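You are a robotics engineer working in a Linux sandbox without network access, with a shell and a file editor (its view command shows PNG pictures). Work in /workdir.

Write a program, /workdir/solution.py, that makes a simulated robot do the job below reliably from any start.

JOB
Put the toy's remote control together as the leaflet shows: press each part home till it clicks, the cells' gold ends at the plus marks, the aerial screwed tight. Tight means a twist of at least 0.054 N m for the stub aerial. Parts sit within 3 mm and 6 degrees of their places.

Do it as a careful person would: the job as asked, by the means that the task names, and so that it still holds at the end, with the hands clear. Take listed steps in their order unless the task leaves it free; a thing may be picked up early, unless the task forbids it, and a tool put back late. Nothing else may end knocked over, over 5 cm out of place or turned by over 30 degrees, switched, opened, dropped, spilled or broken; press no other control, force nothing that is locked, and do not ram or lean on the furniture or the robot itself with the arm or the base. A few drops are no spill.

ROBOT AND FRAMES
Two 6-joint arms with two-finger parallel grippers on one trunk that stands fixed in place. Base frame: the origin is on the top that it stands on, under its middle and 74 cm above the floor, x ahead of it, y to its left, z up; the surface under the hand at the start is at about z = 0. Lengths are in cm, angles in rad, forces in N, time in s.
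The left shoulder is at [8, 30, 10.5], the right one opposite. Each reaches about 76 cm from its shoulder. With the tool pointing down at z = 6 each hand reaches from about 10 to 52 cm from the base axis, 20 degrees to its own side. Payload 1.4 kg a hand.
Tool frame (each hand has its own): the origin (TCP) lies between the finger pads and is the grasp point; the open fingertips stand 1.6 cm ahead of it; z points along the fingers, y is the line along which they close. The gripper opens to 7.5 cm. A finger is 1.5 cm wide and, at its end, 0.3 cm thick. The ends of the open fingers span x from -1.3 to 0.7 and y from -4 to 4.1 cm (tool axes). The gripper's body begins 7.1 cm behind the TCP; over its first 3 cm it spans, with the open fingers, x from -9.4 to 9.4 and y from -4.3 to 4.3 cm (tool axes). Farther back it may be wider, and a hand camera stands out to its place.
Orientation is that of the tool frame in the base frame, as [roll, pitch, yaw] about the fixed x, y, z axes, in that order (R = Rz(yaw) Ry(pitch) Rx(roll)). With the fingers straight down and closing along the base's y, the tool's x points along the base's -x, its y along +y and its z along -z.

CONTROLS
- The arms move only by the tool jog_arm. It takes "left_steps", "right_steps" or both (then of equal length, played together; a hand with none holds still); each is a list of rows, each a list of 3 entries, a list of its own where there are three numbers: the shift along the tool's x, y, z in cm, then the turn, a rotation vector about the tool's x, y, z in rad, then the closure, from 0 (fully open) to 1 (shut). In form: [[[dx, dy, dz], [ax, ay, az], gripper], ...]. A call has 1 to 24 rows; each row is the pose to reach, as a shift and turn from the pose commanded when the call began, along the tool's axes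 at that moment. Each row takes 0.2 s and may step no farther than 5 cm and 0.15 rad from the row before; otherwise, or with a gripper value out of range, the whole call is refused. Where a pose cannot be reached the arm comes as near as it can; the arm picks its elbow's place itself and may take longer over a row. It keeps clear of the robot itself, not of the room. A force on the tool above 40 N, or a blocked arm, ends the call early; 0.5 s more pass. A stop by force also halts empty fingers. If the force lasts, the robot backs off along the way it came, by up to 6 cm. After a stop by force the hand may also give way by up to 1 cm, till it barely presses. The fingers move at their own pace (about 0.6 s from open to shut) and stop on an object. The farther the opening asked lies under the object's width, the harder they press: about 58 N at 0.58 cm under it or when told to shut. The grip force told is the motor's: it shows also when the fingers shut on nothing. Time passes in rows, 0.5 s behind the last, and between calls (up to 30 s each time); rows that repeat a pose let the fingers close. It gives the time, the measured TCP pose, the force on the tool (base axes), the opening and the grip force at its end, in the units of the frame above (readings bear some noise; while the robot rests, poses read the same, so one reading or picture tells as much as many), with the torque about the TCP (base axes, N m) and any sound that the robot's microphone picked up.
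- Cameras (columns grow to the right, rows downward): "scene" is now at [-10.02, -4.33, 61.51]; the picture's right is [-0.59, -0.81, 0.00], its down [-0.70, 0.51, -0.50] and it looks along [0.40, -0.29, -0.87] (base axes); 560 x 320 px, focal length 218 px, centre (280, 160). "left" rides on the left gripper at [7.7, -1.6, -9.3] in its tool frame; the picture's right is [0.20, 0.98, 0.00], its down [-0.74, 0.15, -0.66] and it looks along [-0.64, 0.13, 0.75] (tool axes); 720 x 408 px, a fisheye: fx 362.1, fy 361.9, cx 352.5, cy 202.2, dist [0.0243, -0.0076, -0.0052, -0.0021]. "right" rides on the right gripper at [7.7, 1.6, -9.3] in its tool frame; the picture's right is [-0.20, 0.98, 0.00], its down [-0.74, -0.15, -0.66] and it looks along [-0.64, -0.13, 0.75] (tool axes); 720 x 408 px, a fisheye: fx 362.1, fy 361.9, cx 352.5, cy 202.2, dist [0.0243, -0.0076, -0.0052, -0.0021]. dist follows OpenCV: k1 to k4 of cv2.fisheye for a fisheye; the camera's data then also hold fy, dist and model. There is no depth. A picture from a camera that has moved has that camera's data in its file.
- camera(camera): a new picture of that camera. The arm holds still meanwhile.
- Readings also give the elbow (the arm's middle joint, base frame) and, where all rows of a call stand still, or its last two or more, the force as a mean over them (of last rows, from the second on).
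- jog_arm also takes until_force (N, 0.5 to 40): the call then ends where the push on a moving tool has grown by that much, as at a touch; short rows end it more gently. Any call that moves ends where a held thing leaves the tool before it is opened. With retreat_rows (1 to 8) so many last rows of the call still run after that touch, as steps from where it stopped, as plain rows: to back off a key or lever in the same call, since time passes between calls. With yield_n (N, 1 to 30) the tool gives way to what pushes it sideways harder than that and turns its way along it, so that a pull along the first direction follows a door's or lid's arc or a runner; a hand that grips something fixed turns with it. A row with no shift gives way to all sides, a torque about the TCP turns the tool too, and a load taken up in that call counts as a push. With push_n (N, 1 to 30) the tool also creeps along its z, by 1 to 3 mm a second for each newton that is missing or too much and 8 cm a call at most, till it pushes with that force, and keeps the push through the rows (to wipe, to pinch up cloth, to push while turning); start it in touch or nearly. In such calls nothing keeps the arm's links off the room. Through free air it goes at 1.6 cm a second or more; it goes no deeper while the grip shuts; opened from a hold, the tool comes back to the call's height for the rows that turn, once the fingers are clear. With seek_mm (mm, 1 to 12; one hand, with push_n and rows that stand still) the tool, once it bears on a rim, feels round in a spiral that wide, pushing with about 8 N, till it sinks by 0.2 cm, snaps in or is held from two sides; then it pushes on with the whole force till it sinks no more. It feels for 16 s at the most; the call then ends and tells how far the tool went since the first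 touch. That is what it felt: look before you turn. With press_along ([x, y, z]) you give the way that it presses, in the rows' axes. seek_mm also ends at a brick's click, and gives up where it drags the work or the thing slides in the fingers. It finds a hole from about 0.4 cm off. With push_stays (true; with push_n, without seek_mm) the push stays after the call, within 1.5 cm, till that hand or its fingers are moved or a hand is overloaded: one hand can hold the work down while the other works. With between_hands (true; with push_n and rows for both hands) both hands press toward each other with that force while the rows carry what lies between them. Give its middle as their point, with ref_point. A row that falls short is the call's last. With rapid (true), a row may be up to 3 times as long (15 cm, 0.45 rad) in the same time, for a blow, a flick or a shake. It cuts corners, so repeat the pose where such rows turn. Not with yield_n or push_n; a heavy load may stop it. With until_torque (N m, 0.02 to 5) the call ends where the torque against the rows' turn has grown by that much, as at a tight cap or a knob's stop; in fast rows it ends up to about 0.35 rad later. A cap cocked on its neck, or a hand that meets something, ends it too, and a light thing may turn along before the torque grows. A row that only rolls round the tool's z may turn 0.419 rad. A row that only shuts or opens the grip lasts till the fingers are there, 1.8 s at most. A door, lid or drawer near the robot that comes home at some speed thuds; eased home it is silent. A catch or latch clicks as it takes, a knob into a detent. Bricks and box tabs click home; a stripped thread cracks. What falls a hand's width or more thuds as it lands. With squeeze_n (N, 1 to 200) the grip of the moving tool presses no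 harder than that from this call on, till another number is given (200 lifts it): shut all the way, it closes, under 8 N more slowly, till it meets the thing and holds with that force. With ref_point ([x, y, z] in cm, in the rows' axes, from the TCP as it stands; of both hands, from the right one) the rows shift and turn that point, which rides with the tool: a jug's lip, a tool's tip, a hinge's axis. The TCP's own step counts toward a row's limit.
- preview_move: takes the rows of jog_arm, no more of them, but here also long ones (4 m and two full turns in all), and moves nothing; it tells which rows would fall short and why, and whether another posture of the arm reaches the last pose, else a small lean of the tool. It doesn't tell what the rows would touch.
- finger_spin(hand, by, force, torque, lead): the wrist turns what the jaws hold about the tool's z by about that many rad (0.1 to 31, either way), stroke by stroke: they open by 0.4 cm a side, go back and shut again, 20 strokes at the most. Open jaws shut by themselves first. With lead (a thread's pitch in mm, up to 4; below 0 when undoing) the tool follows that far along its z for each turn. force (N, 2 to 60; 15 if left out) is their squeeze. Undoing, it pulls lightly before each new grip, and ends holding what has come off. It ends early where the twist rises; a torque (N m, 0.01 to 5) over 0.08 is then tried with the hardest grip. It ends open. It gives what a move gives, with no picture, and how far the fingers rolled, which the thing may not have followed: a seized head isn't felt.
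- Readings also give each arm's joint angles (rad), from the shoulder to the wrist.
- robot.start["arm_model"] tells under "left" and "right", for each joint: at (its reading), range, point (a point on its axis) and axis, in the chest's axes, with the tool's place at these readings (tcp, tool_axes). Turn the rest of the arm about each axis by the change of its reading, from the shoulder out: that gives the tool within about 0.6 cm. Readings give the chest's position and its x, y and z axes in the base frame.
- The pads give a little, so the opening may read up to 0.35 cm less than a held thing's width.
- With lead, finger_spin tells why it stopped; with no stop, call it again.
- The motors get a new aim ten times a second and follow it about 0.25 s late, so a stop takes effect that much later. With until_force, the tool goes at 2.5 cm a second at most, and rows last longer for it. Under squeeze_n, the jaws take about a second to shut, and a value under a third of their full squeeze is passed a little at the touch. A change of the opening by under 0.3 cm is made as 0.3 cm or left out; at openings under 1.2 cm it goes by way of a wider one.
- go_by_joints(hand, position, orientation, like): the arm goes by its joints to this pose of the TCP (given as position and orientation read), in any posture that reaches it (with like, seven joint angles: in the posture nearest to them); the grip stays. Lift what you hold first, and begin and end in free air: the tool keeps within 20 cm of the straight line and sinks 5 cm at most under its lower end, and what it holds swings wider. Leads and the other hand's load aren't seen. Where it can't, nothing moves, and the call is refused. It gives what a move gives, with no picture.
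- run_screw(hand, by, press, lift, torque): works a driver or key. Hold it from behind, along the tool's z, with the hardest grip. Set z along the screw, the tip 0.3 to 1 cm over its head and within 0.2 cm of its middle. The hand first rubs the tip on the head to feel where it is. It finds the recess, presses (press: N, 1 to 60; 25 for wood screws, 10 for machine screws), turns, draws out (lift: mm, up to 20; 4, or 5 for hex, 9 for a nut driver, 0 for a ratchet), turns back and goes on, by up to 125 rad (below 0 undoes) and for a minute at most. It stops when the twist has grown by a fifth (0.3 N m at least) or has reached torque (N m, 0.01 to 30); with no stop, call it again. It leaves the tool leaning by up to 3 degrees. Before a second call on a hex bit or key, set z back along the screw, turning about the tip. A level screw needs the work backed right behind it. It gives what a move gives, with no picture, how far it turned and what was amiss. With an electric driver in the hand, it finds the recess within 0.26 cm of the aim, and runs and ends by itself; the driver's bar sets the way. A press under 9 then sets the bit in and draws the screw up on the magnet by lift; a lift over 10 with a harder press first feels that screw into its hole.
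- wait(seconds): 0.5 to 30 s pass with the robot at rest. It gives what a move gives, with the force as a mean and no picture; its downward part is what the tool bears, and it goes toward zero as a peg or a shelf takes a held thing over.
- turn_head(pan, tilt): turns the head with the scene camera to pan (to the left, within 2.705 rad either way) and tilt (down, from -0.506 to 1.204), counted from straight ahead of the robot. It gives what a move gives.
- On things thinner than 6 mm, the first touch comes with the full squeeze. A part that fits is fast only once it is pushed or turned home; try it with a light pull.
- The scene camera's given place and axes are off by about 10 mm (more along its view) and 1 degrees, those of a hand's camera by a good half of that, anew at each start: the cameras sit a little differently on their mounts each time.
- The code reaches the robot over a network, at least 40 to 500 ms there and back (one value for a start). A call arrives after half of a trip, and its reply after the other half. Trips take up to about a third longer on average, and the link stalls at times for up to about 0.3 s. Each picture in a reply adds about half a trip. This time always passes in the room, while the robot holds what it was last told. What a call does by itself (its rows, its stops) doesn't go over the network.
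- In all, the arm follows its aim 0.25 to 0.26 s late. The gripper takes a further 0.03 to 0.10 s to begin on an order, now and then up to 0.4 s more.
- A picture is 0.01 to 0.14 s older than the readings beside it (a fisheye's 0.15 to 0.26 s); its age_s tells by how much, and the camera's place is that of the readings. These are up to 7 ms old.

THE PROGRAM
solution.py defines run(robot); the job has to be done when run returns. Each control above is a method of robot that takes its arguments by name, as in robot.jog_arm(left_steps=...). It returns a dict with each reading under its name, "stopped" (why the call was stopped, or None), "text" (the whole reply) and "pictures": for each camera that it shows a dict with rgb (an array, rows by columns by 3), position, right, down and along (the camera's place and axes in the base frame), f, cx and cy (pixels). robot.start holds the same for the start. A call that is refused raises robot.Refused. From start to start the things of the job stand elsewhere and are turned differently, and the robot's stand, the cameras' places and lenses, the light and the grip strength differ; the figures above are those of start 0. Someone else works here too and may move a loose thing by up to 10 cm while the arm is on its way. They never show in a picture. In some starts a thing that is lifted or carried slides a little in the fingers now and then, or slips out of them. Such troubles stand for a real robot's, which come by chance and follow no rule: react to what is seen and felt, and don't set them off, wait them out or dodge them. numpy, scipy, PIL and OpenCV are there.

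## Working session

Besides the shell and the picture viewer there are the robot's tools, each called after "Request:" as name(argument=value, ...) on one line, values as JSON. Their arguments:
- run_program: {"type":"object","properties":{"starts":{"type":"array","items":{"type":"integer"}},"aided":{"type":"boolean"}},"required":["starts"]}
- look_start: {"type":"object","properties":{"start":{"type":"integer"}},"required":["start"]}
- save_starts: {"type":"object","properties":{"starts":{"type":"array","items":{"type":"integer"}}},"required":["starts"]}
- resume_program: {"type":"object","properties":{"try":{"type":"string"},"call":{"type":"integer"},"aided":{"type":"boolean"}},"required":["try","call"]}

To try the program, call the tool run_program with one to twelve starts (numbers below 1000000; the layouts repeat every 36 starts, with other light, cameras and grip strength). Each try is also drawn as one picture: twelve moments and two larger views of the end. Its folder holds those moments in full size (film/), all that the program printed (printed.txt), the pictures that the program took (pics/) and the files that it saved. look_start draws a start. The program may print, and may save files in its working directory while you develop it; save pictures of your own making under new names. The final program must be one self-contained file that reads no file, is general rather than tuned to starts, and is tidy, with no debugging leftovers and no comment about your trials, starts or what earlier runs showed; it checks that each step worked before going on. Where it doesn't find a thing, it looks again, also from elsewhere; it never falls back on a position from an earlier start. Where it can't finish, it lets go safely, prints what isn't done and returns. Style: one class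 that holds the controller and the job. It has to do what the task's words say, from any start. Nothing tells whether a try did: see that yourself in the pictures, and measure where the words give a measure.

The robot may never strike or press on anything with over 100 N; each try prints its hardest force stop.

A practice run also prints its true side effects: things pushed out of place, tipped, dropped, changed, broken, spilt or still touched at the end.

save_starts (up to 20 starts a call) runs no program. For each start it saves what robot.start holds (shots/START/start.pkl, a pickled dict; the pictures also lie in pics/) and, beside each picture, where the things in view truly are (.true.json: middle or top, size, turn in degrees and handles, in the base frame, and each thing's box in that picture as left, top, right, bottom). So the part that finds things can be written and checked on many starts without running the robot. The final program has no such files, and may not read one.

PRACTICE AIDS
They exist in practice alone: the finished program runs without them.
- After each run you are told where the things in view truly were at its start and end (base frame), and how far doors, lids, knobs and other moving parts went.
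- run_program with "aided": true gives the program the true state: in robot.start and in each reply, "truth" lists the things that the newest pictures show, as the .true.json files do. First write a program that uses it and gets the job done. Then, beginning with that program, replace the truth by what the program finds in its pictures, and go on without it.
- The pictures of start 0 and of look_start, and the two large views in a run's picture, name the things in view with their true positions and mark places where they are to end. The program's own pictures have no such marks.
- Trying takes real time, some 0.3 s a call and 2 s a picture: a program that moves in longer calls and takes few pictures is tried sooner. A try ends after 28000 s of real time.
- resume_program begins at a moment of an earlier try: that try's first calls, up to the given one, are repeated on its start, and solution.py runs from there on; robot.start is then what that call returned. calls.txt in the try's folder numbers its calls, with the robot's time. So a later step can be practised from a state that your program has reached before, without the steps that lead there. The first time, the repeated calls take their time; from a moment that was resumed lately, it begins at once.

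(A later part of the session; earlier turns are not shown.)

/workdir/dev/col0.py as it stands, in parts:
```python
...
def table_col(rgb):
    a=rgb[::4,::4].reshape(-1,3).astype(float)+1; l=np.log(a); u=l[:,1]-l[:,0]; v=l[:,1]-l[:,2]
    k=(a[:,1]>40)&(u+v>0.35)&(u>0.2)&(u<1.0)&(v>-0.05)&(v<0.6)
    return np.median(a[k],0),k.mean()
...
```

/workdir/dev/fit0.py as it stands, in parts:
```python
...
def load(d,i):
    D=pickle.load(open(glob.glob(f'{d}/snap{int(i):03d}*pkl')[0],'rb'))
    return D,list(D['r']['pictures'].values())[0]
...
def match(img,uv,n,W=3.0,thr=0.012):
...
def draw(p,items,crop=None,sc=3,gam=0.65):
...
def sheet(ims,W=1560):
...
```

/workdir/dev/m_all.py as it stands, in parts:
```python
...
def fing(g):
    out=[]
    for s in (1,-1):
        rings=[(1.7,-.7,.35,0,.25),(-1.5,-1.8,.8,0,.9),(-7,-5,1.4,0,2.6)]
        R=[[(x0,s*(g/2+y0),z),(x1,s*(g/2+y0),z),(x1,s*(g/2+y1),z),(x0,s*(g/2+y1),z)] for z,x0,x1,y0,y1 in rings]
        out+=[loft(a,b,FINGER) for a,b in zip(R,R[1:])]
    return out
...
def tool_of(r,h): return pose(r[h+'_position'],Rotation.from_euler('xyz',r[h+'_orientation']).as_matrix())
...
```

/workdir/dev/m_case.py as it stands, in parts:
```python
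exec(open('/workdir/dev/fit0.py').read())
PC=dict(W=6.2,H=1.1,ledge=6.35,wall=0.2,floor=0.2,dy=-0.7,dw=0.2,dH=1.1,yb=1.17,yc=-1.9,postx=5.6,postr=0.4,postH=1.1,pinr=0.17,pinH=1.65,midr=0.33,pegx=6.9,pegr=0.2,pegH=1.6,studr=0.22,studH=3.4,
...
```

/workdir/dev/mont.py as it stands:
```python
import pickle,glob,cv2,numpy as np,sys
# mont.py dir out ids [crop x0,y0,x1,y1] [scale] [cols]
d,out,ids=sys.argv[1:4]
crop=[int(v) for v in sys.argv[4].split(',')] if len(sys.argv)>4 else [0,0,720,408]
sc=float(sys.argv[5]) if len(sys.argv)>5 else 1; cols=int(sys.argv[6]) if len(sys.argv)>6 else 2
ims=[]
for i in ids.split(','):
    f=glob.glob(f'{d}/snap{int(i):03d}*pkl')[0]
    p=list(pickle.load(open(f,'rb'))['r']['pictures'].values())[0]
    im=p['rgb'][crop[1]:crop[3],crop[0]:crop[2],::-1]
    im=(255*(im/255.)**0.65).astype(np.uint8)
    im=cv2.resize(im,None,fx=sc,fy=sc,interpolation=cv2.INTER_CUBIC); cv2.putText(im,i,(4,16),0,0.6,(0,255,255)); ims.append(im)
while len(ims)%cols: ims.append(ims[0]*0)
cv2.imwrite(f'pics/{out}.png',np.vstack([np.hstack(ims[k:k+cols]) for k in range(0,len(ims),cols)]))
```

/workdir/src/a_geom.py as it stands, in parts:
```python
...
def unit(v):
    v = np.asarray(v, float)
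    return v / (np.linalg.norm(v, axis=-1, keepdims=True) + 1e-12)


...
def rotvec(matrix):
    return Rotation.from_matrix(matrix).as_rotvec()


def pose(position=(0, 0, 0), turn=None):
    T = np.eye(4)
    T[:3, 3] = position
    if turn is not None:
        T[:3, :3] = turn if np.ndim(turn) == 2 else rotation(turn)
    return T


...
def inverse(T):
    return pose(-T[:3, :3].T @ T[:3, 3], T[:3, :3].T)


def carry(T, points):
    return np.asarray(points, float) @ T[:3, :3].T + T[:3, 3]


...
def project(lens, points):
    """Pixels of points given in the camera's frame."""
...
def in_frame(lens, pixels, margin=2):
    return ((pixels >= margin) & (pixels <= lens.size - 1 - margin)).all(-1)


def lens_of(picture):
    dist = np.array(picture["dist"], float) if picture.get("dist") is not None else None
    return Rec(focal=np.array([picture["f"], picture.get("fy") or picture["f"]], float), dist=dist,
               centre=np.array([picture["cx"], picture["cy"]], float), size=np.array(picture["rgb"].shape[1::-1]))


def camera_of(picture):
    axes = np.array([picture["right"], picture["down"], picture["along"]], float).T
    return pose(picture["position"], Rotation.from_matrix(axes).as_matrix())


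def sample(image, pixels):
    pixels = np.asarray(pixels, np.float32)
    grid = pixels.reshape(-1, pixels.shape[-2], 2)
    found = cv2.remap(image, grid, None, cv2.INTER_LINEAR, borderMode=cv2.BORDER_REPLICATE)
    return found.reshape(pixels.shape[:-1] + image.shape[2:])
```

```bash
cd /workdir && export OMP_NUM_THREADS=1 && cat > dev/fing0.py <<'E'
exec(open('/workdir/dev/col0.py').read().split('out=[]')[0])
from scipy.sparse import lil_matrix
def feats(rgb):
    tc=table_col(rgb)[0]; c=np.log((cv2.GaussianBlur(rgb.astype(np.float32),(0,0),0.8)+4)/(tc+4)).astype(np.float32)
    return np.dstack([c.mean(2),c[...,0]-c[...,1],c[...,2]-c[...,1]])
def boundary(p):
    F=feats(p['rgb']); m=((F[...,0]<-0.42)&(F[...,1]>0.08)&(F[...,1]<0.5)&(abs(F[...,2]-0.1)<0.2))|(F[...,0]<-1.0)&(abs(F[...,2]-0.05)<0.25)&(F[...,1]<0.5)
    m=cv2.morphologyEx(m.astype(np.uint8),cv2.MORPH_OPEN,np.ones((3,3)))
    n,lab,st,_=cv2.connectedComponentsWithStats(m); keep=np.isin(lab,[i for i in range(1,n) if st[i,4]>3000 and st[i,1]+st[i,3]>330 and st[i,0]<520 and st[i,0]+st[i,2]>200]).astype(np.uint8)
    cs=cv2.findContours(keep,cv2.RETR_EXTERNAL,cv2.CHAIN_APPROX_NONE)[0]
    if not cs: return np.zeros((0,2)),np.zeros((0,2))
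    uv=np.vstack([c[:,0] for c in cs]).astype(float); B=cv2.GaussianBlur(keep.astype(np.float32),(0,0),2)
    nr=-unit(sample(np.dstack([cv2.Sobel(B,-1,1,0),cv2.Sobel(B,-1,0,1)]),uv))
    o=sample(F,uv+4*nr); k=(abs(o[:,1])<0.1)&(abs(o[:,2])<0.08)&(o[:,0]>-0.4)&in_frame(lens_of(p),uv,6)
    uv,nr=uv[k],nr[k]
    if not len(uv): return uv,nr
    off,w=match(p['rgb'].astype(np.float32)/255,uv,nr,2.5); k=w>0.5
    return (uv+off[:,None]*nr)[k],nr[k]
if __name__=='__main__':
    V=[]
    for s in range(36):
        st=pickle.load(open(f'shots/{s}/start.pkl','rb'))
        for h in ('left','right'):
            p=st['pictures'][h]; V.append(dict(s=s,h=h,g=st[h+'_opening'],p=p,mount=inverse(tool_of(st,h))@camera_of(p)))
    for f in sorted(glob.glob('runs/00[78]*/snap*_g.pkl')):
        D=pickle.load(open(f,'rb')); h,p=list(D['r']['pictures'].items())[0]
        V.append(dict(s=int(f.split('start')[1].split('/')[0]),h=h,g=D['prev'][h+'_opening'],p=p,mount=inverse(tool_of(D['prev'],h))@camera_of(p)))
    for v in V: v['uv'],v['n']=boundary(v['p']); v['lens']=lens_of(v['p'])
    print([(v['s'],v['g'],len(v['uv'])) for v in V[70:90]])
    for h in('left','right'):
        m=np.array([np.r_[v['mount'][:3,3],rotvec(v['mount'][:3,:3])] for v in V[:72] if v['h']==h]); print(h,m.mean(0).round(3),m.std(0).round(3))
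    print(V[0]['lens'],V[30]['lens'])
    pickle.dump(V,open('dev/fingV.pkl','wb'))
    cv2.imwrite('pics/m.png',sheet([draw(v['p'],[v['uv']],crop=[80,100,660,408],sc=1) for v in V[72:78:2]+V[79:84:4]+V[86:90:3]],1160))
E
python dev/fing0.py
```

```text
[(35, 7.5, 581), (35, 7.5, 435), (23, 7.5, 467), (23, 7.5, 748), (23, 5.59, 464), (23, 5.59, 670), (23, 3.81, 480), (23, 3.81, 734), (23, 1.9, 542), (23, 1.9, 774), (23, 0.0, 342), (23, 0.0, 441), (23, 3.81, 490), (23, 3.81, 741), (23, 7.5, 450), (23, 7.5, 676), (21, 4.51, 567), (21, 4.51, 833), (21, 1.5, 688), (21, 1.5, 818)]
left [ 7.735 -1.608 -9.305 -0.6   -0.488  1.304] [0.057 0.038 0.056 0.001 0.001 0.001]
right [ 7.75   1.598 -9.309 -0.515 -0.633  1.69 ] [0.051 0.051 0.019 0.001 0.001 0.001]
namespace(focal=array([362.1, 361.9]), dist=array([ 0.0243, -0.0076, -0.0052, -0.0021]), centre=array([352.5, 202.2]), size=array([720, 408])) namespace(focal=array([362.1, 361.9]), dist=array([ 0.0243, -0.0076, -0.0052, -0.0021]), centre=array([352.5, 202.2]), size=array([720, 408]))
```

```bash
cd /workdir && export OMP_NUM_THREADS=1 && cat > dev/fing1.py <<'E'
exec(open('/workdir/dev/fing0.py').read().rsplit('if __name__',1)[0])
V=pickle.load(open('dev/fingV.pkl','rb'))
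NOM={}
for h in('left','right'):
    m=np.array([np.r_[v['mount'][:3,3],rotvec(v['mount'][:3,:3])] for v in V[:72] if v['h']==h]).mean(0); NOM[h]=pose(m[:3],m[3:])
keys=sorted({(v['s'],v['h']) for v in V})
rng=np.random.default_rng(0)
for v in V:
    k=np.flatnonzero(v['uv'][:,1]<385); k=k[::5]; v['uv'],v['n']=v['uv'][k],v['n'][k]; v['k']=keys.index((v['s'],v['h']))
# curves: near outer, near inner, far inner; rows x,y,z
C0=np.array([[[.45,.2,1.6],[.6,.4,.3],[.7,.6,-.8],[1.0,1.5,-3],[1.3,2.3,-5.0],[1.4,2.4,-7]],
 [[.45,0,1.6],[.6,0,.3],[.7,0,-.8],[1.0,0,-3],[1.3,0,-5],[1.4,0,-7]],
 [[-.3,0,1.6],[-.7,0,.3],[-1.1,0,-.8],[-1.9,0,-3],[-2.6,0,-5],[-4,0,-9]]])
def segs(C,g):
    A=[];B=[]
    for s in(1,-1):
        X=(C+[0,g/2,0])*[1,s,1]
        X=np.concatenate([X[:,:-1,None]+(X[:,1:,None]-X[:,:-1,None])*np.array([0,.5])[:,None]],0).reshape(3,-1,3); X=np.concatenate([X,((C+[0,g/2,0])*[1,s,1])[:,-1:]],1)
        A+=[X[:,:-1].reshape(-1,3),X[[0,1],0]];B+=[X[:,1:].reshape(-1,3),X[[1,2],0]]
    return np.vstack(A),np.vstack(B)
def dist(v,C,x):
    A,B=segs(C,v['g']); T=inverse(NOM[v['h']]@pose(x[:3],x[3:])); a=project(v['lens'],carry(T,A)); b=project(v['lens'],carry(T,B))
    d=b-a; t=np.clip(((v['uv'][:,None]-a)*d).sum(2)/(d*d).sum(1),0,1); e=v['uv'][:,None]-a-t[...,None]*d
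    D=np.linalg.norm(e,axis=2); j=(D+15*abs(v['n']@unit(d).T)**2).argmin(1); i=np.arange(len(j))
    return D[i,j]*np.sign((e[i,j]*v['n']).sum(1))
free=np.ones(C0.shape,bool); free[:,:,2]=False; free[0,[2,4],2]=True; free[2,:,1]=False; free[1,:2,1]=False; free[2,0,2]=True;  free[0,0,2]=True
nf=free.sum(); X=np.zeros((len(keys),6)); C=C0.copy(); SIG=np.array([.4,.4,.6,.012,.012,.012])
def res(z):
    C=C0.copy(); C[free]=z[:nf]; X=z[nf:].reshape(-1,6)
    return np.concatenate([dist(v,C,X[v['k']]) for v in V]+[(X/SIG).ravel()*.5,(z[:nf]-C0[free])/1.0])
n=sum(len(v['uv']) for v in V); S=lil_matrix((n+6*len(keys)+nf,nf+6*len(keys))); i=0
for v in V: S[i:i+len(v['uv']),:nf]=1; S[i:i+len(v['uv']),nf+6*v['k']:nf+6*v['k']+6]=1; i+=len(v['uv'])
for j in range(6*len(keys)): S[i+j,nf+j]=1
for j in range(nf): S[i+6*len(keys)+j,j]=1
from scipy.optimize._numdiff import approx_derivative,group_columns
S=S.tocsr(); G=group_columns(S)
z=np.r_[C0[free],X.ravel()]
for sc in (20,10,10,6,6,4,3,3,2,2,1.5,1,1,1,.7,.7,.7,.7):
    r=res(z); J=approx_derivative(res,z,method='2-point',abs_step=1e-5,sparsity=(S,G)); w=1/(1+(r/sc)**2); w[n:]=1
    H=(J.T@J.multiply(w[:,None])).toarray(); z=z-np.linalg.solve(H+1e-3*np.diag(np.diag(H))*(sc>1.9),J.T@(w*r))
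    print(sc,np.median(abs(r[:n])).round(3),end='; ')
C[free]=z[:nf]; X=z[nf:].reshape(-1,6); np.set_printoptions(suppress=True,linewidth=200); print(C.round(2))
for h in('left','right'):
    x=X[[k[1]==h for k in keys]]; print(h,x.mean(0).round(3),x.std(0).round(3))
print([round(float(np.median(abs(dist(v,C,X[v['k']])))),2) for v in V])
pickle.dump((C,dict(zip(keys,X)),NOM),open('dev/fing.pkl','wb'))
def pts(v):
    A,B=segs(C,v['g']); P=(A[:,None]+(B-A)[:,None]*np.linspace(0,1,12)[:,None]).reshape(-1,3); x=X[v['k']]
    return project(v['lens'],carry(inverse(NOM[v['h']]@pose(x[:3],x[3:])),P))
cv2.imwrite('pics/m.png',sheet([draw(v['p'],[pts(v)],crop=[170,130,560,408],sc=2) for v in [V[76],V[77],V[80],V[81]]],1560))
E
time python dev/fing1.py
```

```text
20 8.065; 10 2.099; 10 0.93; 6 0.752; 6 0.61; 4 0.55; 3 0.484; 3 0.444; 2 0.428; 2 0.397; 1.5 0.388; 1 0.365; 1 0.341; 1 0.328; 0.7 0.321; 0.7 0.301; 0.7 0.289; 0.7 0.278; [[[ 0.69  0.29  1.61]
  [ 0.68  0.53  0.3 ]
  [ 0.69  0.75 -0.95]
  [ 0.71  1.6  -3.  ]
  [ 0.64  2.53 -5.09]
  [-0.13  2.73 -7.  ]]

 [[ 0.88  0.    1.6 ]
  [ 1.22  0.    0.3 ]
  [ 1.16  0.12 -0.8 ]
  [ 1.58  0.26 -3.  ]
  [ 2.06  0.47 -5.  ]
  [ 2.63  0.29 -7.  ]]

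 [[-0.33  0.    1.87]
  [-1.74  0.    0.3 ]
  [-2.49  0.   -0.8 ]
  [-4.04  0.   -3.  ]
  [-5.96  0.   -5.  ]
  [-4.    0.   -9.  ]]]
left [-0.158 -0.111  0.052  0.001  0.012 -0.005] [0.249 0.365 0.591 0.013 0.02  0.01 ]
right [ 0.001 -0.102  0.139  0.007  0.006  0.003] [0.328 0.366 0.7   0.022 0.021 0.011]
[0.23, 0.13, nan, 0.34, 0.2, 0.12, 0.27, 0.16, 0.25, 0.21, 0.15, 0.46, 0.3, 0.23, 0.27, 0.36, 0.23, 0.12, 0.15, 0.33, 0.4, 0.18, 0.21, 0.18, 0.26, 0.12, 0.15, 0.48, 0.19, 0.24, 0.16, 0.16, 0.18, 0.27, 0.15, 0.15, 0.2, 0.23, 0.27, 0.13, 0.2, 0.31, 0.32, 0.12, 0.32, 0.23, 0.32, 0.17, 0.15, 0.16, 0.3, 0.11, 0.3, 0.13, 0.2, 0.25, 0.3, 0.13, 0.29, 0.28, 0.27, 0.24, 0.16, 0.1, 0.32, 0.23, 0.28, 0.19, 0.21, 0.11, 0.29, 0.23, 0.14, 0.34, 0.2, 0.36, 0.17, 0.23, 0.32, 0.61, 3.34, 3.02, 0.19, 0.3, 0.15, 0.38, 0.22, 0.33, 0.48, 0.53, 0.27, 0.32, 0.26, 0.9, 0.49, 2.96, 0.2, 0.48, 0.24, 0.33, 0.48, 0.49, 0.16, 0.35, 0.25, 0.33, 0.48, 0.68, 0.35, 0.28, 0.21, 0.18, 0.85, 0.4, 0.22, 0.21, 0.27, 0.29, 0.69, 0.84, 0.22, 0.35]
numpy/_core/fromnumeric.py:3860: RuntimeWarning: Mean of empty slice.
  return _methods._mean(a, axis=axis, dtype=dtype,
numpy/_core/_methods.py:144: RuntimeWarning: invalid value encountered in scalar divide
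  ret = ret.dtype.type(ret / rcount)

real	0m43.847s
user	0m43.713s
sys	0m0.104s
```

View /workdir/pics/m.png

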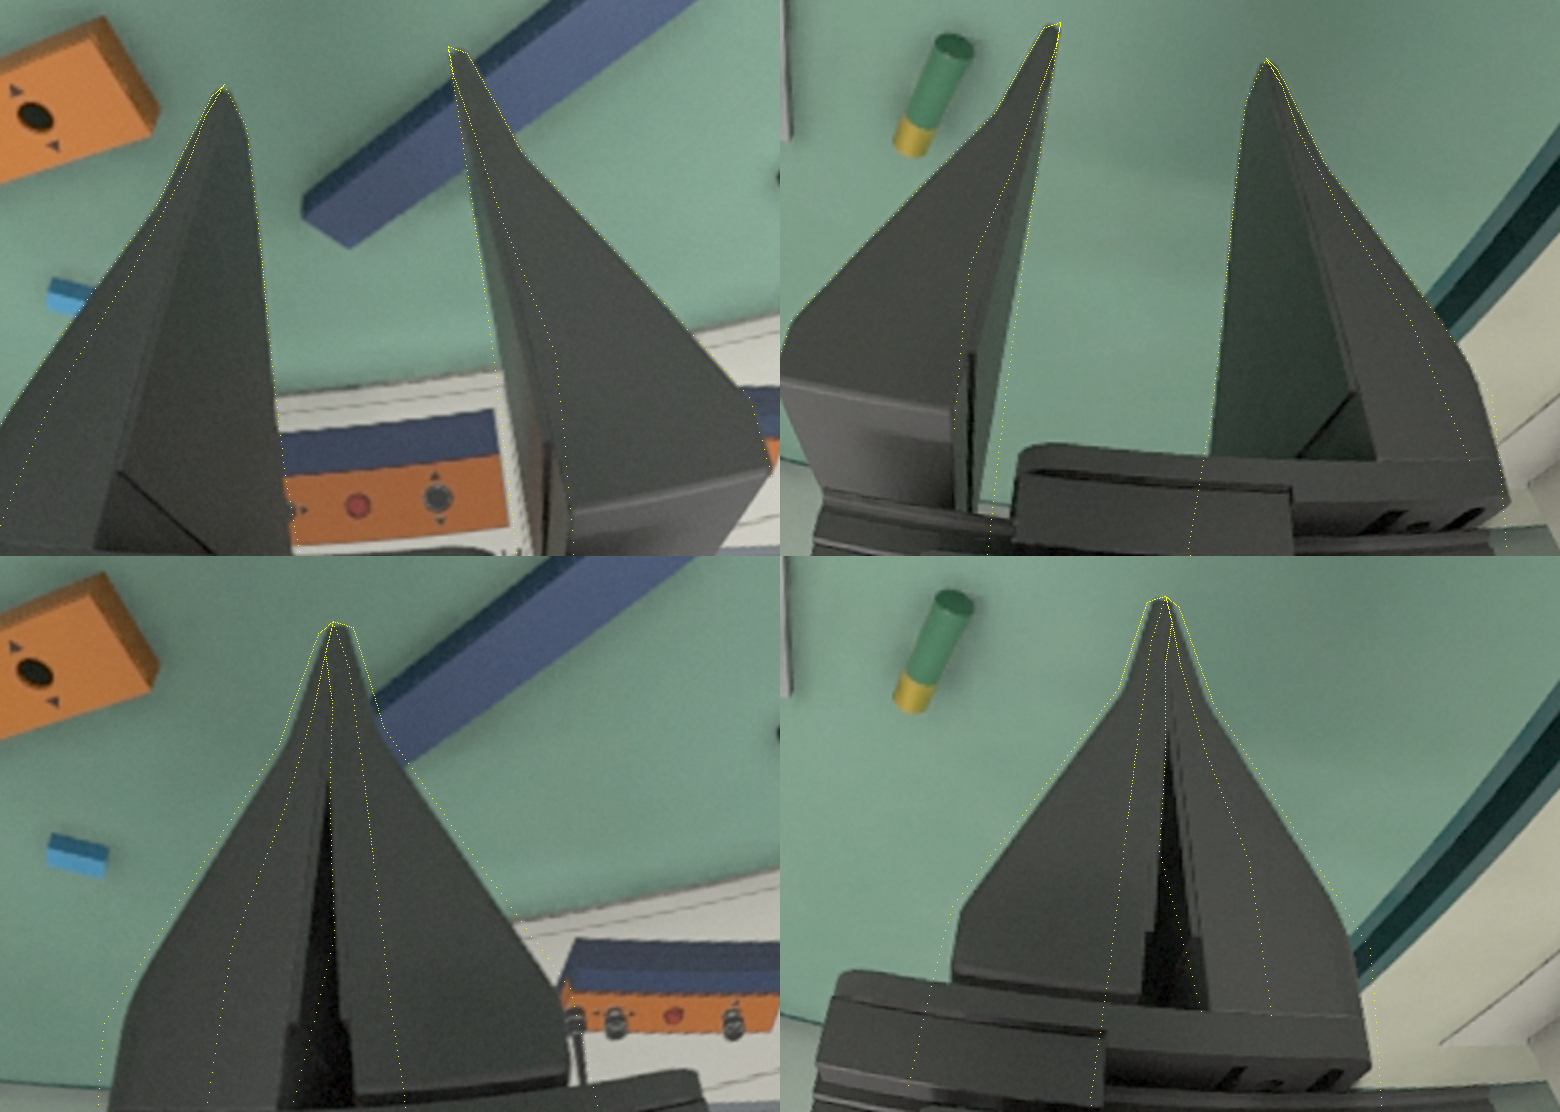

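```bash
cd /workdir && python dev/mont.py runs/007_start23 m 14,15,16,17,18,19 130,0,560,260 1.2 3
```

```text
(no output)
```

View /workdir/pics/m.png

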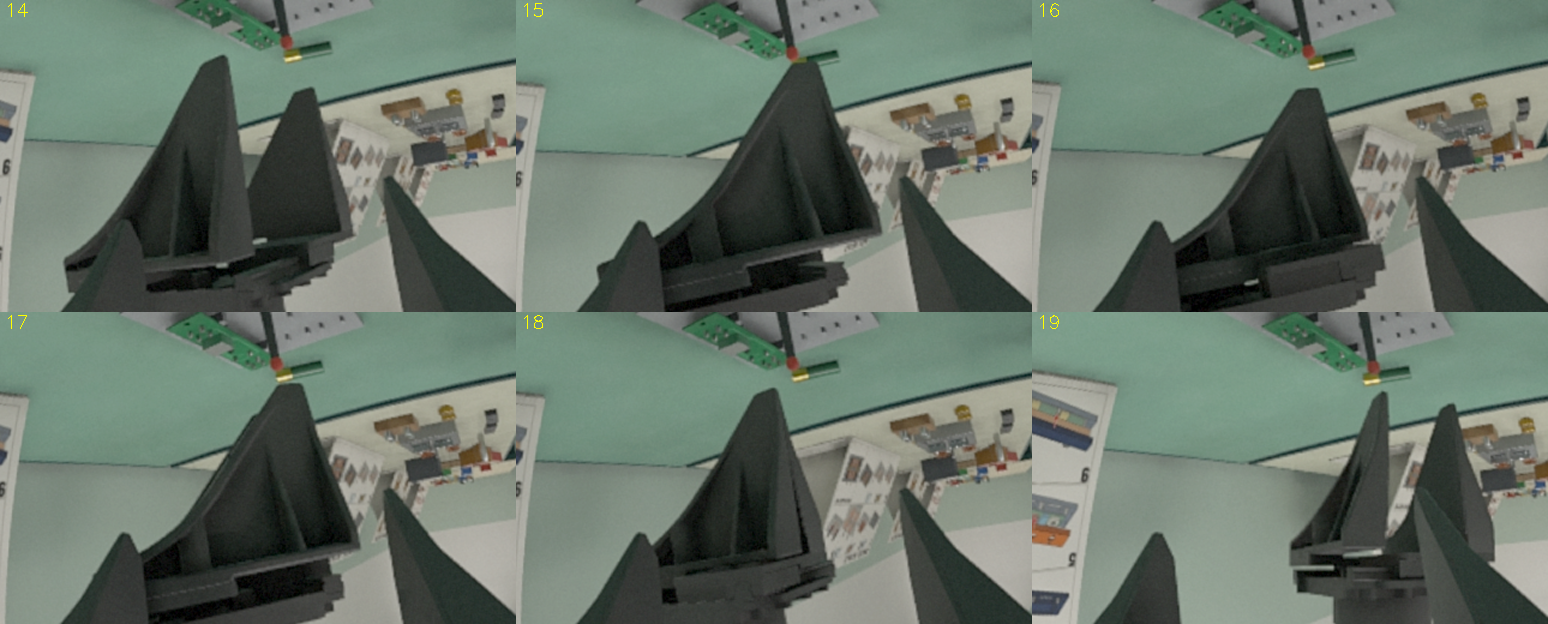

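```bash
cd /workdir && export OMP_NUM_THREADS=1 && python - <<'E'
s=open('dev/fing1.py').read()
s=s.replace("V=pickle.load(open('dev/fingV.pkl','rb'))","V=[v for v in pickle.load(open('dev/fingV.pkl','rb')) if v['g']>0.5]")
s=s.replace("for v in V[:72] if","for v in V[:72] if")
a=s.index('C0=np.array'); b=s.index('def segs')
s=s[:a]+'''C0=np.array([[[.7,.27,1.6],[.7,.5,.3],[.7,.72,-.95],[.7,1.6,-3],[.7,2.5,-5.0],[.7,2.55,-6]],
 [[.7,0,1.6],[.7,0,.3],[.7,0,-.9],[.7,0.1,-3],[.7,0.2,-5],[.7,0.3,-7]],
 [[-.1,0,1.6],[-.7,0,.3],[-1.3,0,-.9],[-2.4,0,-3],[-3.4,0,-5],[-5,0,-8]]])
'''+s[b:]
s=s.replace("free=np.ones(C0.shape,bool); free[:,:,2]=False; free[0,[2,4],2]=True; free[2,:,1]=False; free[1,:2,1]=False; free[2,0,2]=True;  free[0,0,2]=True","free=np.zeros(C0.shape,bool); free[:,:,1]=True; free[0,[2,4],2]=True; free[2,:,0]=True; free[0,1:,0]=True")
s=s.replace("(z[:nf]-C0[free])/1.0","(z[:nf]-C0[free])/0.3").replace("V[76],V[77],V[80],V[81]","V[76],V[77],V[78],V[79]").replace("print([round(float(np.median","print([round(float(np.mean").replace("for v in V])\npickle","for v in V[72:]])\npickle")
s=s.replace("(20,10,10,6,6,4,3,3,2,2,1.5,1,1,1,.7,.7,.7,.7)","(20,10,10,6,6,4,3,3,2,2,1.5,1,1,1,.7,.7,.7,.7,.7,.7,.7,.7,.7,.7)")
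open('dev/fing1.py','w').write(s)
E
time python dev/fing1.py 2>&1 | tail -32
```

```text
20 6.743; 10 1.822; 10 0.804; 6 0.619; 6 0.477; 4 0.451; 3 0.401; 3 0.352; 2 0.337; 2 0.304; 1.5 0.294; 1 0.27; 1 0.245; 1 0.232; 0.7 0.223; 0.7 0.209; 0.7 0.203; 0.7 0.197; 0.7 0.194; 0.7 0.191; 0.7 0.188; 0.7 0.187; 0.7 0.186; 0.7 0.184; [[[ 0.7   0.25  1.6 ]
  [ 0.61  0.53  0.3 ]
  [ 0.59  0.75 -0.98]
  [ 0.55  1.59 -3.  ]
  [ 0.47  2.53 -5.17]
  [ 0.03  2.63 -6.  ]]

 [[ 0.7  -0.04  1.6 ]
  [ 0.7   0.    0.3 ]
  [ 0.7   0.08 -0.9 ]
  [ 0.7   0.21 -3.  ]
  [ 0.7   0.34 -5.  ]
  [ 0.7  -0.19 -7.  ]]

 [[-0.41 -0.04  1.6 ]
  [-1.82  0.01  0.3 ]
  [-2.9   0.07 -0.9 ]
  [-5.15  0.26 -3.  ]
  [-3.55 -4.52 -5.  ]
  [-4.96  0.07 -8.  ]]]
left [-0.002  0.191  0.055  0.019  0.002  0.006] [0.235 0.338 0.588 0.008 0.007 0.006]
right [ 0.083  0.12   0.268  0.021 -0.002 -0.003] [0.636 0.357 0.746 0.012 0.048 0.018]
[0.31, 2.07, 0.39, 1.42, 0.4, 1.15, 0.41, 1.16, 0.42, 1.13, 0.3, 1.52, 1.09, 1.39, 0.94, 0.84, 2.82, 1.77, 0.97, 2.06, 0.56, 1.43, 1.32, 8.71, 0.9, 1.25, 1.49, 0.93, 1.76, 1.28, 1.06, 1.05, 1.19, 0.94, 1.97, 1.51, 0.31, 1.54, 0.61, 5.07, 0.23, 0.77, 1.09, 0.81, 1.25, 1.51, 1.01, 0.84]
real	0m58.268s
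user	0m58.173s
sys	0m0.080s
```

View /workdir/pics/m.png

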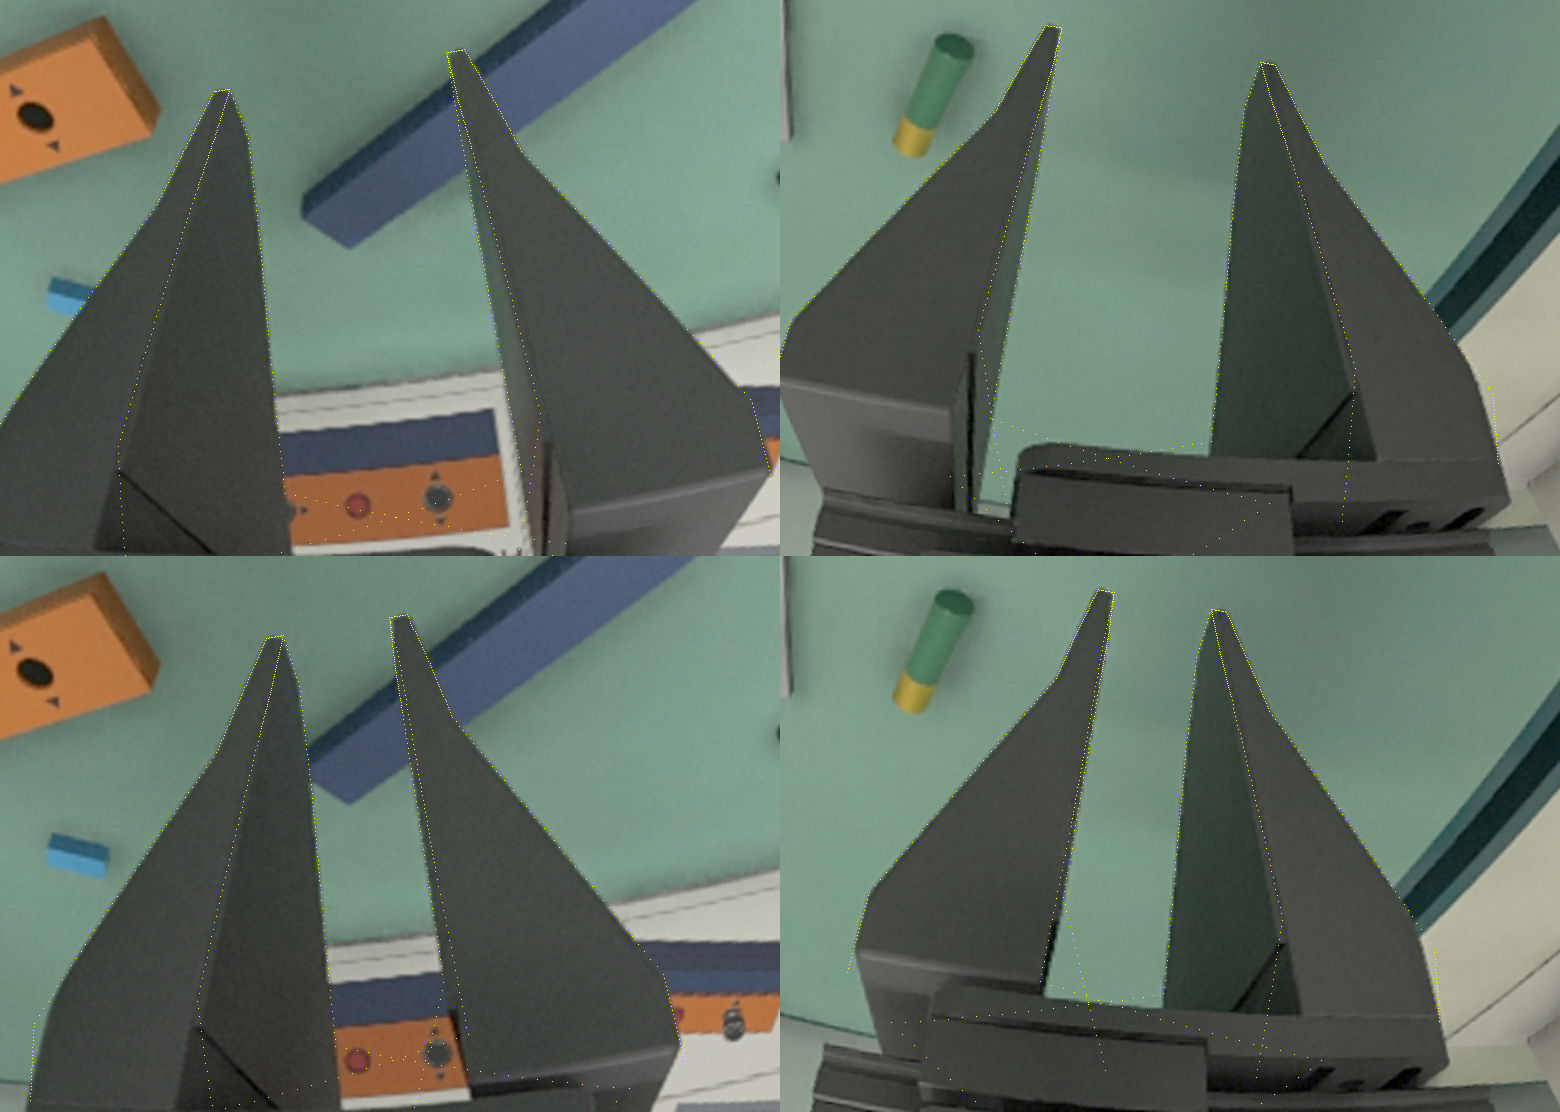

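```bash
cd /workdir && export OMP_NUM_THREADS=1 && python - <<'E'
s=open('dev/fing1.py').read()
a=s.index('C0=np.array'); b=s.index('def segs')
s=s[:a]+'''P0=np.array([.5,.05,-.45,1.0,-.04,.055,.25,-.98,.75,-5.17,2.53,0.,0.])
def build(p):
    xn,bn,xf,bf,yi,ai,yt,zk,yk,zb,yb,cf,ci=p
    d=1.6-np.array([1.6,zk,zb]); df=np.array([0,2,4.6])
    return np.array([np.c_[xn+bn*d,[yt,yk,yb],1.6-d],np.c_[xn+bn*d,yi+ai*d+ci*d*d,1.6-d],np.c_[xf-bf*df-cf*df**2,yi+ai*df+ci*df*df,1.6-df]])
'''+s[b:]
a=s.index('free=np.zeros'); b=s.index('def res(z)')
s=s[:a]+"nf=len(P0); X=np.zeros((len(keys),6)); SIG=np.array([.35,.35,.6,.008,.008,.008])\n"+s[b:]
s=s.replace("C=C0.copy(); C[free]=z[:nf];","C=build(z[:nf]);").replace("(z[:nf]-C0[free])/0.3","(z[:nf]-P0)/0.5").replace("z=np.r_[C0[free],","z=np.r_[P0,").replace("C[free]=z[:nf];","C=build(z[:nf]); print(z[:nf].round(3));")
s=s.replace("k=np.flatnonzero(v['uv'][:,1]<385); k=k[::5]","k=np.flatnonzero((v['uv'][:,1]<335)&(abs(v['n'][:,0])>0.3)|(v['uv'][:,1]<215)); k=k[::3]").replace("x.mean(0).round(3),x.std(0).round(3))","np.median(x,0).round(3),x.std(0).round(3),abs(x).max(0).round(3))")
open('dev/fing1.py','w').write(s)
E
time python dev/fing1.py 2>&1 | tail -32
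```

```text
20 5.492; 10 1.311; 10 0.62; 6 0.461; 6 0.378; 4 0.357; 3 0.32; 3 0.29; 2 0.281; 2 0.258; 1.5 0.254; 1 0.245; 1 0.224; 1 0.214; 0.7 0.207; 0.7 0.201; 0.7 0.196; 0.7 0.191; 0.7 0.189; 0.7 0.187; 0.7 0.183; 0.7 0.181; 0.7 0.18; 0.7 0.179; [ 7.200e-01  4.000e-03 -3.990e-01  9.930e-01 -1.900e-02  2.800e-02
  2.750e-01 -1.045e+00  7.420e-01 -6.351e+00  2.948e+00 -2.200e-02
  3.000e-03]
[[[ 0.72  0.27  1.6 ]
  [ 0.73  0.74 -1.05]
  [ 0.75  2.95 -6.35]]

 [[ 0.72 -0.02  1.6 ]
  [ 0.73  0.08 -1.05]
  [ 0.75  0.42 -6.35]]

 [[-0.4  -0.02  1.6 ]
  [-2.3   0.05 -0.4 ]
  [-4.5   0.18 -3.  ]]]
left [-0.016 -0.058  0.009  0.    -0.001  0.001] [0.404 0.447 0.565 0.024 0.03  0.006] [1.989 1.787 1.351 0.141 0.178 0.021]
right [-0.061 -0.052 -0.056 -0.002  0.006 -0.001] [0.404 0.42  0.693 0.023 0.025 0.018] [1.088 0.782 1.612 0.08  0.085 0.06 ]
[0.19, 0.47, 0.23, 0.59, 0.21, 0.56, 0.23, 0.6, 0.23, 0.61, 0.18, 0.5, 0.21, 0.62, 0.46, 1.54, 0.18, 0.71, 0.23, 3.55, 0.37, 4.94, 0.19, 11.45, 0.22, 0.42, 0.33, 1.11, 0.18, 0.66, 0.26, 0.48, 0.29, 0.93, 0.22, 0.64, 0.23, 1.86, 0.24, 4.68, 0.23, 0.58, 0.56, 0.56, 0.83, 0.36, 0.28, 0.25]
real	0m24.321s
user	0m24.227s
sys	0m0.080s
```

```bash
cd /workdir && export OMP_NUM_THREADS=1 && cat > dev/top.py <<'E'
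exec(open('/workdir/dev/fit0.py').read())
tiles=[]
K=1.55
for s in range(36):
    p=pickle.load(open(f'shots/{s}/start.pkl','rb'))['pictures']['scene']; lens=lens_of(p); C=camera_of(p)
    u,v=np.meshgrid(np.arange(264),np.arange(176)); P=np.dstack([90-v/K,65-u/K,0*u]); X=carry(inverse(C),P); uv=project(lens,X)
    im=sample(np.ascontiguousarray(p['rgb'][...,::-1]),uv); im[~in_frame(lens,uv,0)|(X[...,2]<0)]=0
    for y in (-50,-75): cv2.line(im,(int((65-y)*K),0),(int((65-y)*K),176),(0,255,255))
    cv2.line(im,(0,int(90*K)),(264,int(90*K)),(0,255,255))
    cv2.putText(im,str(s),(3,14),0,0.5,(0,255,255)); tiles.append(im)
cv2.imwrite('pics/m.png',np.vstack([np.hstack(tiles[i*6:i*6+6]) for i in range(6)]))
E
python dev/top.py
```

```text
(no output)
```

View /workdir/pics/m.png

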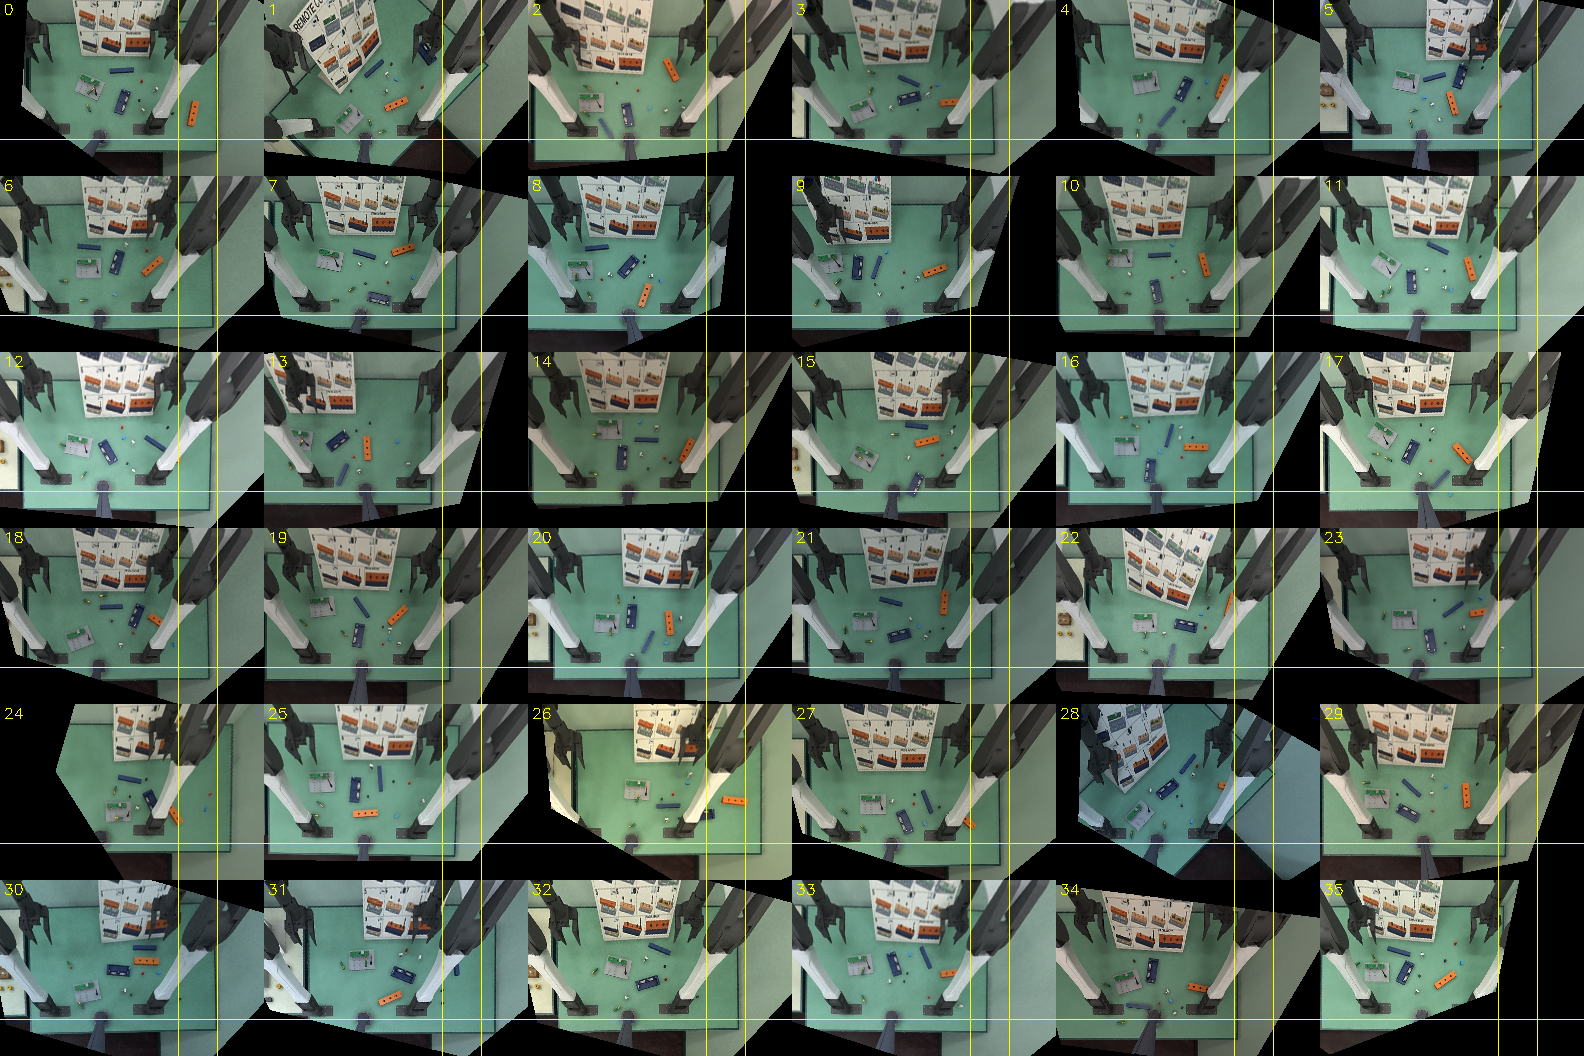

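```bash
cd /workdir && python - <<'E'
import pickle,numpy as np
st=pickle.load(open('shots/0/start.pkl','rb'))
for h in('right',):
    for k,v in st['arm_model'][h].items(): print(k,np.round(v,3).tolist())
import cv2
ims=[cv2.resize((255*(pickle.load(open(f'shots/{s}/start.pkl','rb'))['pictures']['scene']['rgb'][...,::-1]/255.)**.6).astype(np.uint8),None,fx=2.6,fy=2.6,interpolation=cv2.INTER_CUBIC) for s in (12,)]
cv2.imwrite('pics/m.png',np.vstack(ims))
E
cat runs/008_start3/printed.txt | tail -8; ls runs/007_start23/film
```

```text
at [0.006, 0.464, 0.0, 1.29, 1.419, 1.567, 0.007]
range [[-2.583, 3.019], [-1.536, 2.059], [0.0, 0.0], [0.035, 3.054], [-1.536, 1.536], [0.035, 3.107], [-2.059, 2.059]]
point [[6.0, -30.0, -4.09], [8.0, -29.98, 0.0], [8.0, -29.98, 0.0], [19.82, -29.91, 23.61], [45.0, -29.75, 25.05], [48.72, -29.73, 17.53], [44.66, -29.74, 14.13]]
axis [[0.0, 0.0, 1.0], [-0.006, 1.0, 0.0], [0.0, 0.0, 0.0], [-0.006, 1.0, 0.0], [-0.006, 1.0, 0.0], [-1.0, -0.006, 0.031], [-0.031, 0.004, -1.0]]
skip remote-control-case 0.5981266572171284 -0.1529806488552779
00_0s.png
01_6s.png
02_12s.png
03_17s.png
04_23s.png
05_29s.png
06_36s.png
07_41s.png
08_47s.png
09_53s.png
10_60s.png
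11_60s.pngTraceback (most recent call last):
  File "<stdin>", line 4, in <module>
    return _wrapfunc(a, 'round', decimals=decimals, out=out)
    return _wrapit(obj, method, *args, **kwds)
    result = getattr(arr, method)(*args, **kwds)
numpy._core._exceptions._UFuncOutputCastingError: Cannot cast ufunc 'multiply' output from dtype('float64') to dtype('bool') with casting rule 'same_kind'
```

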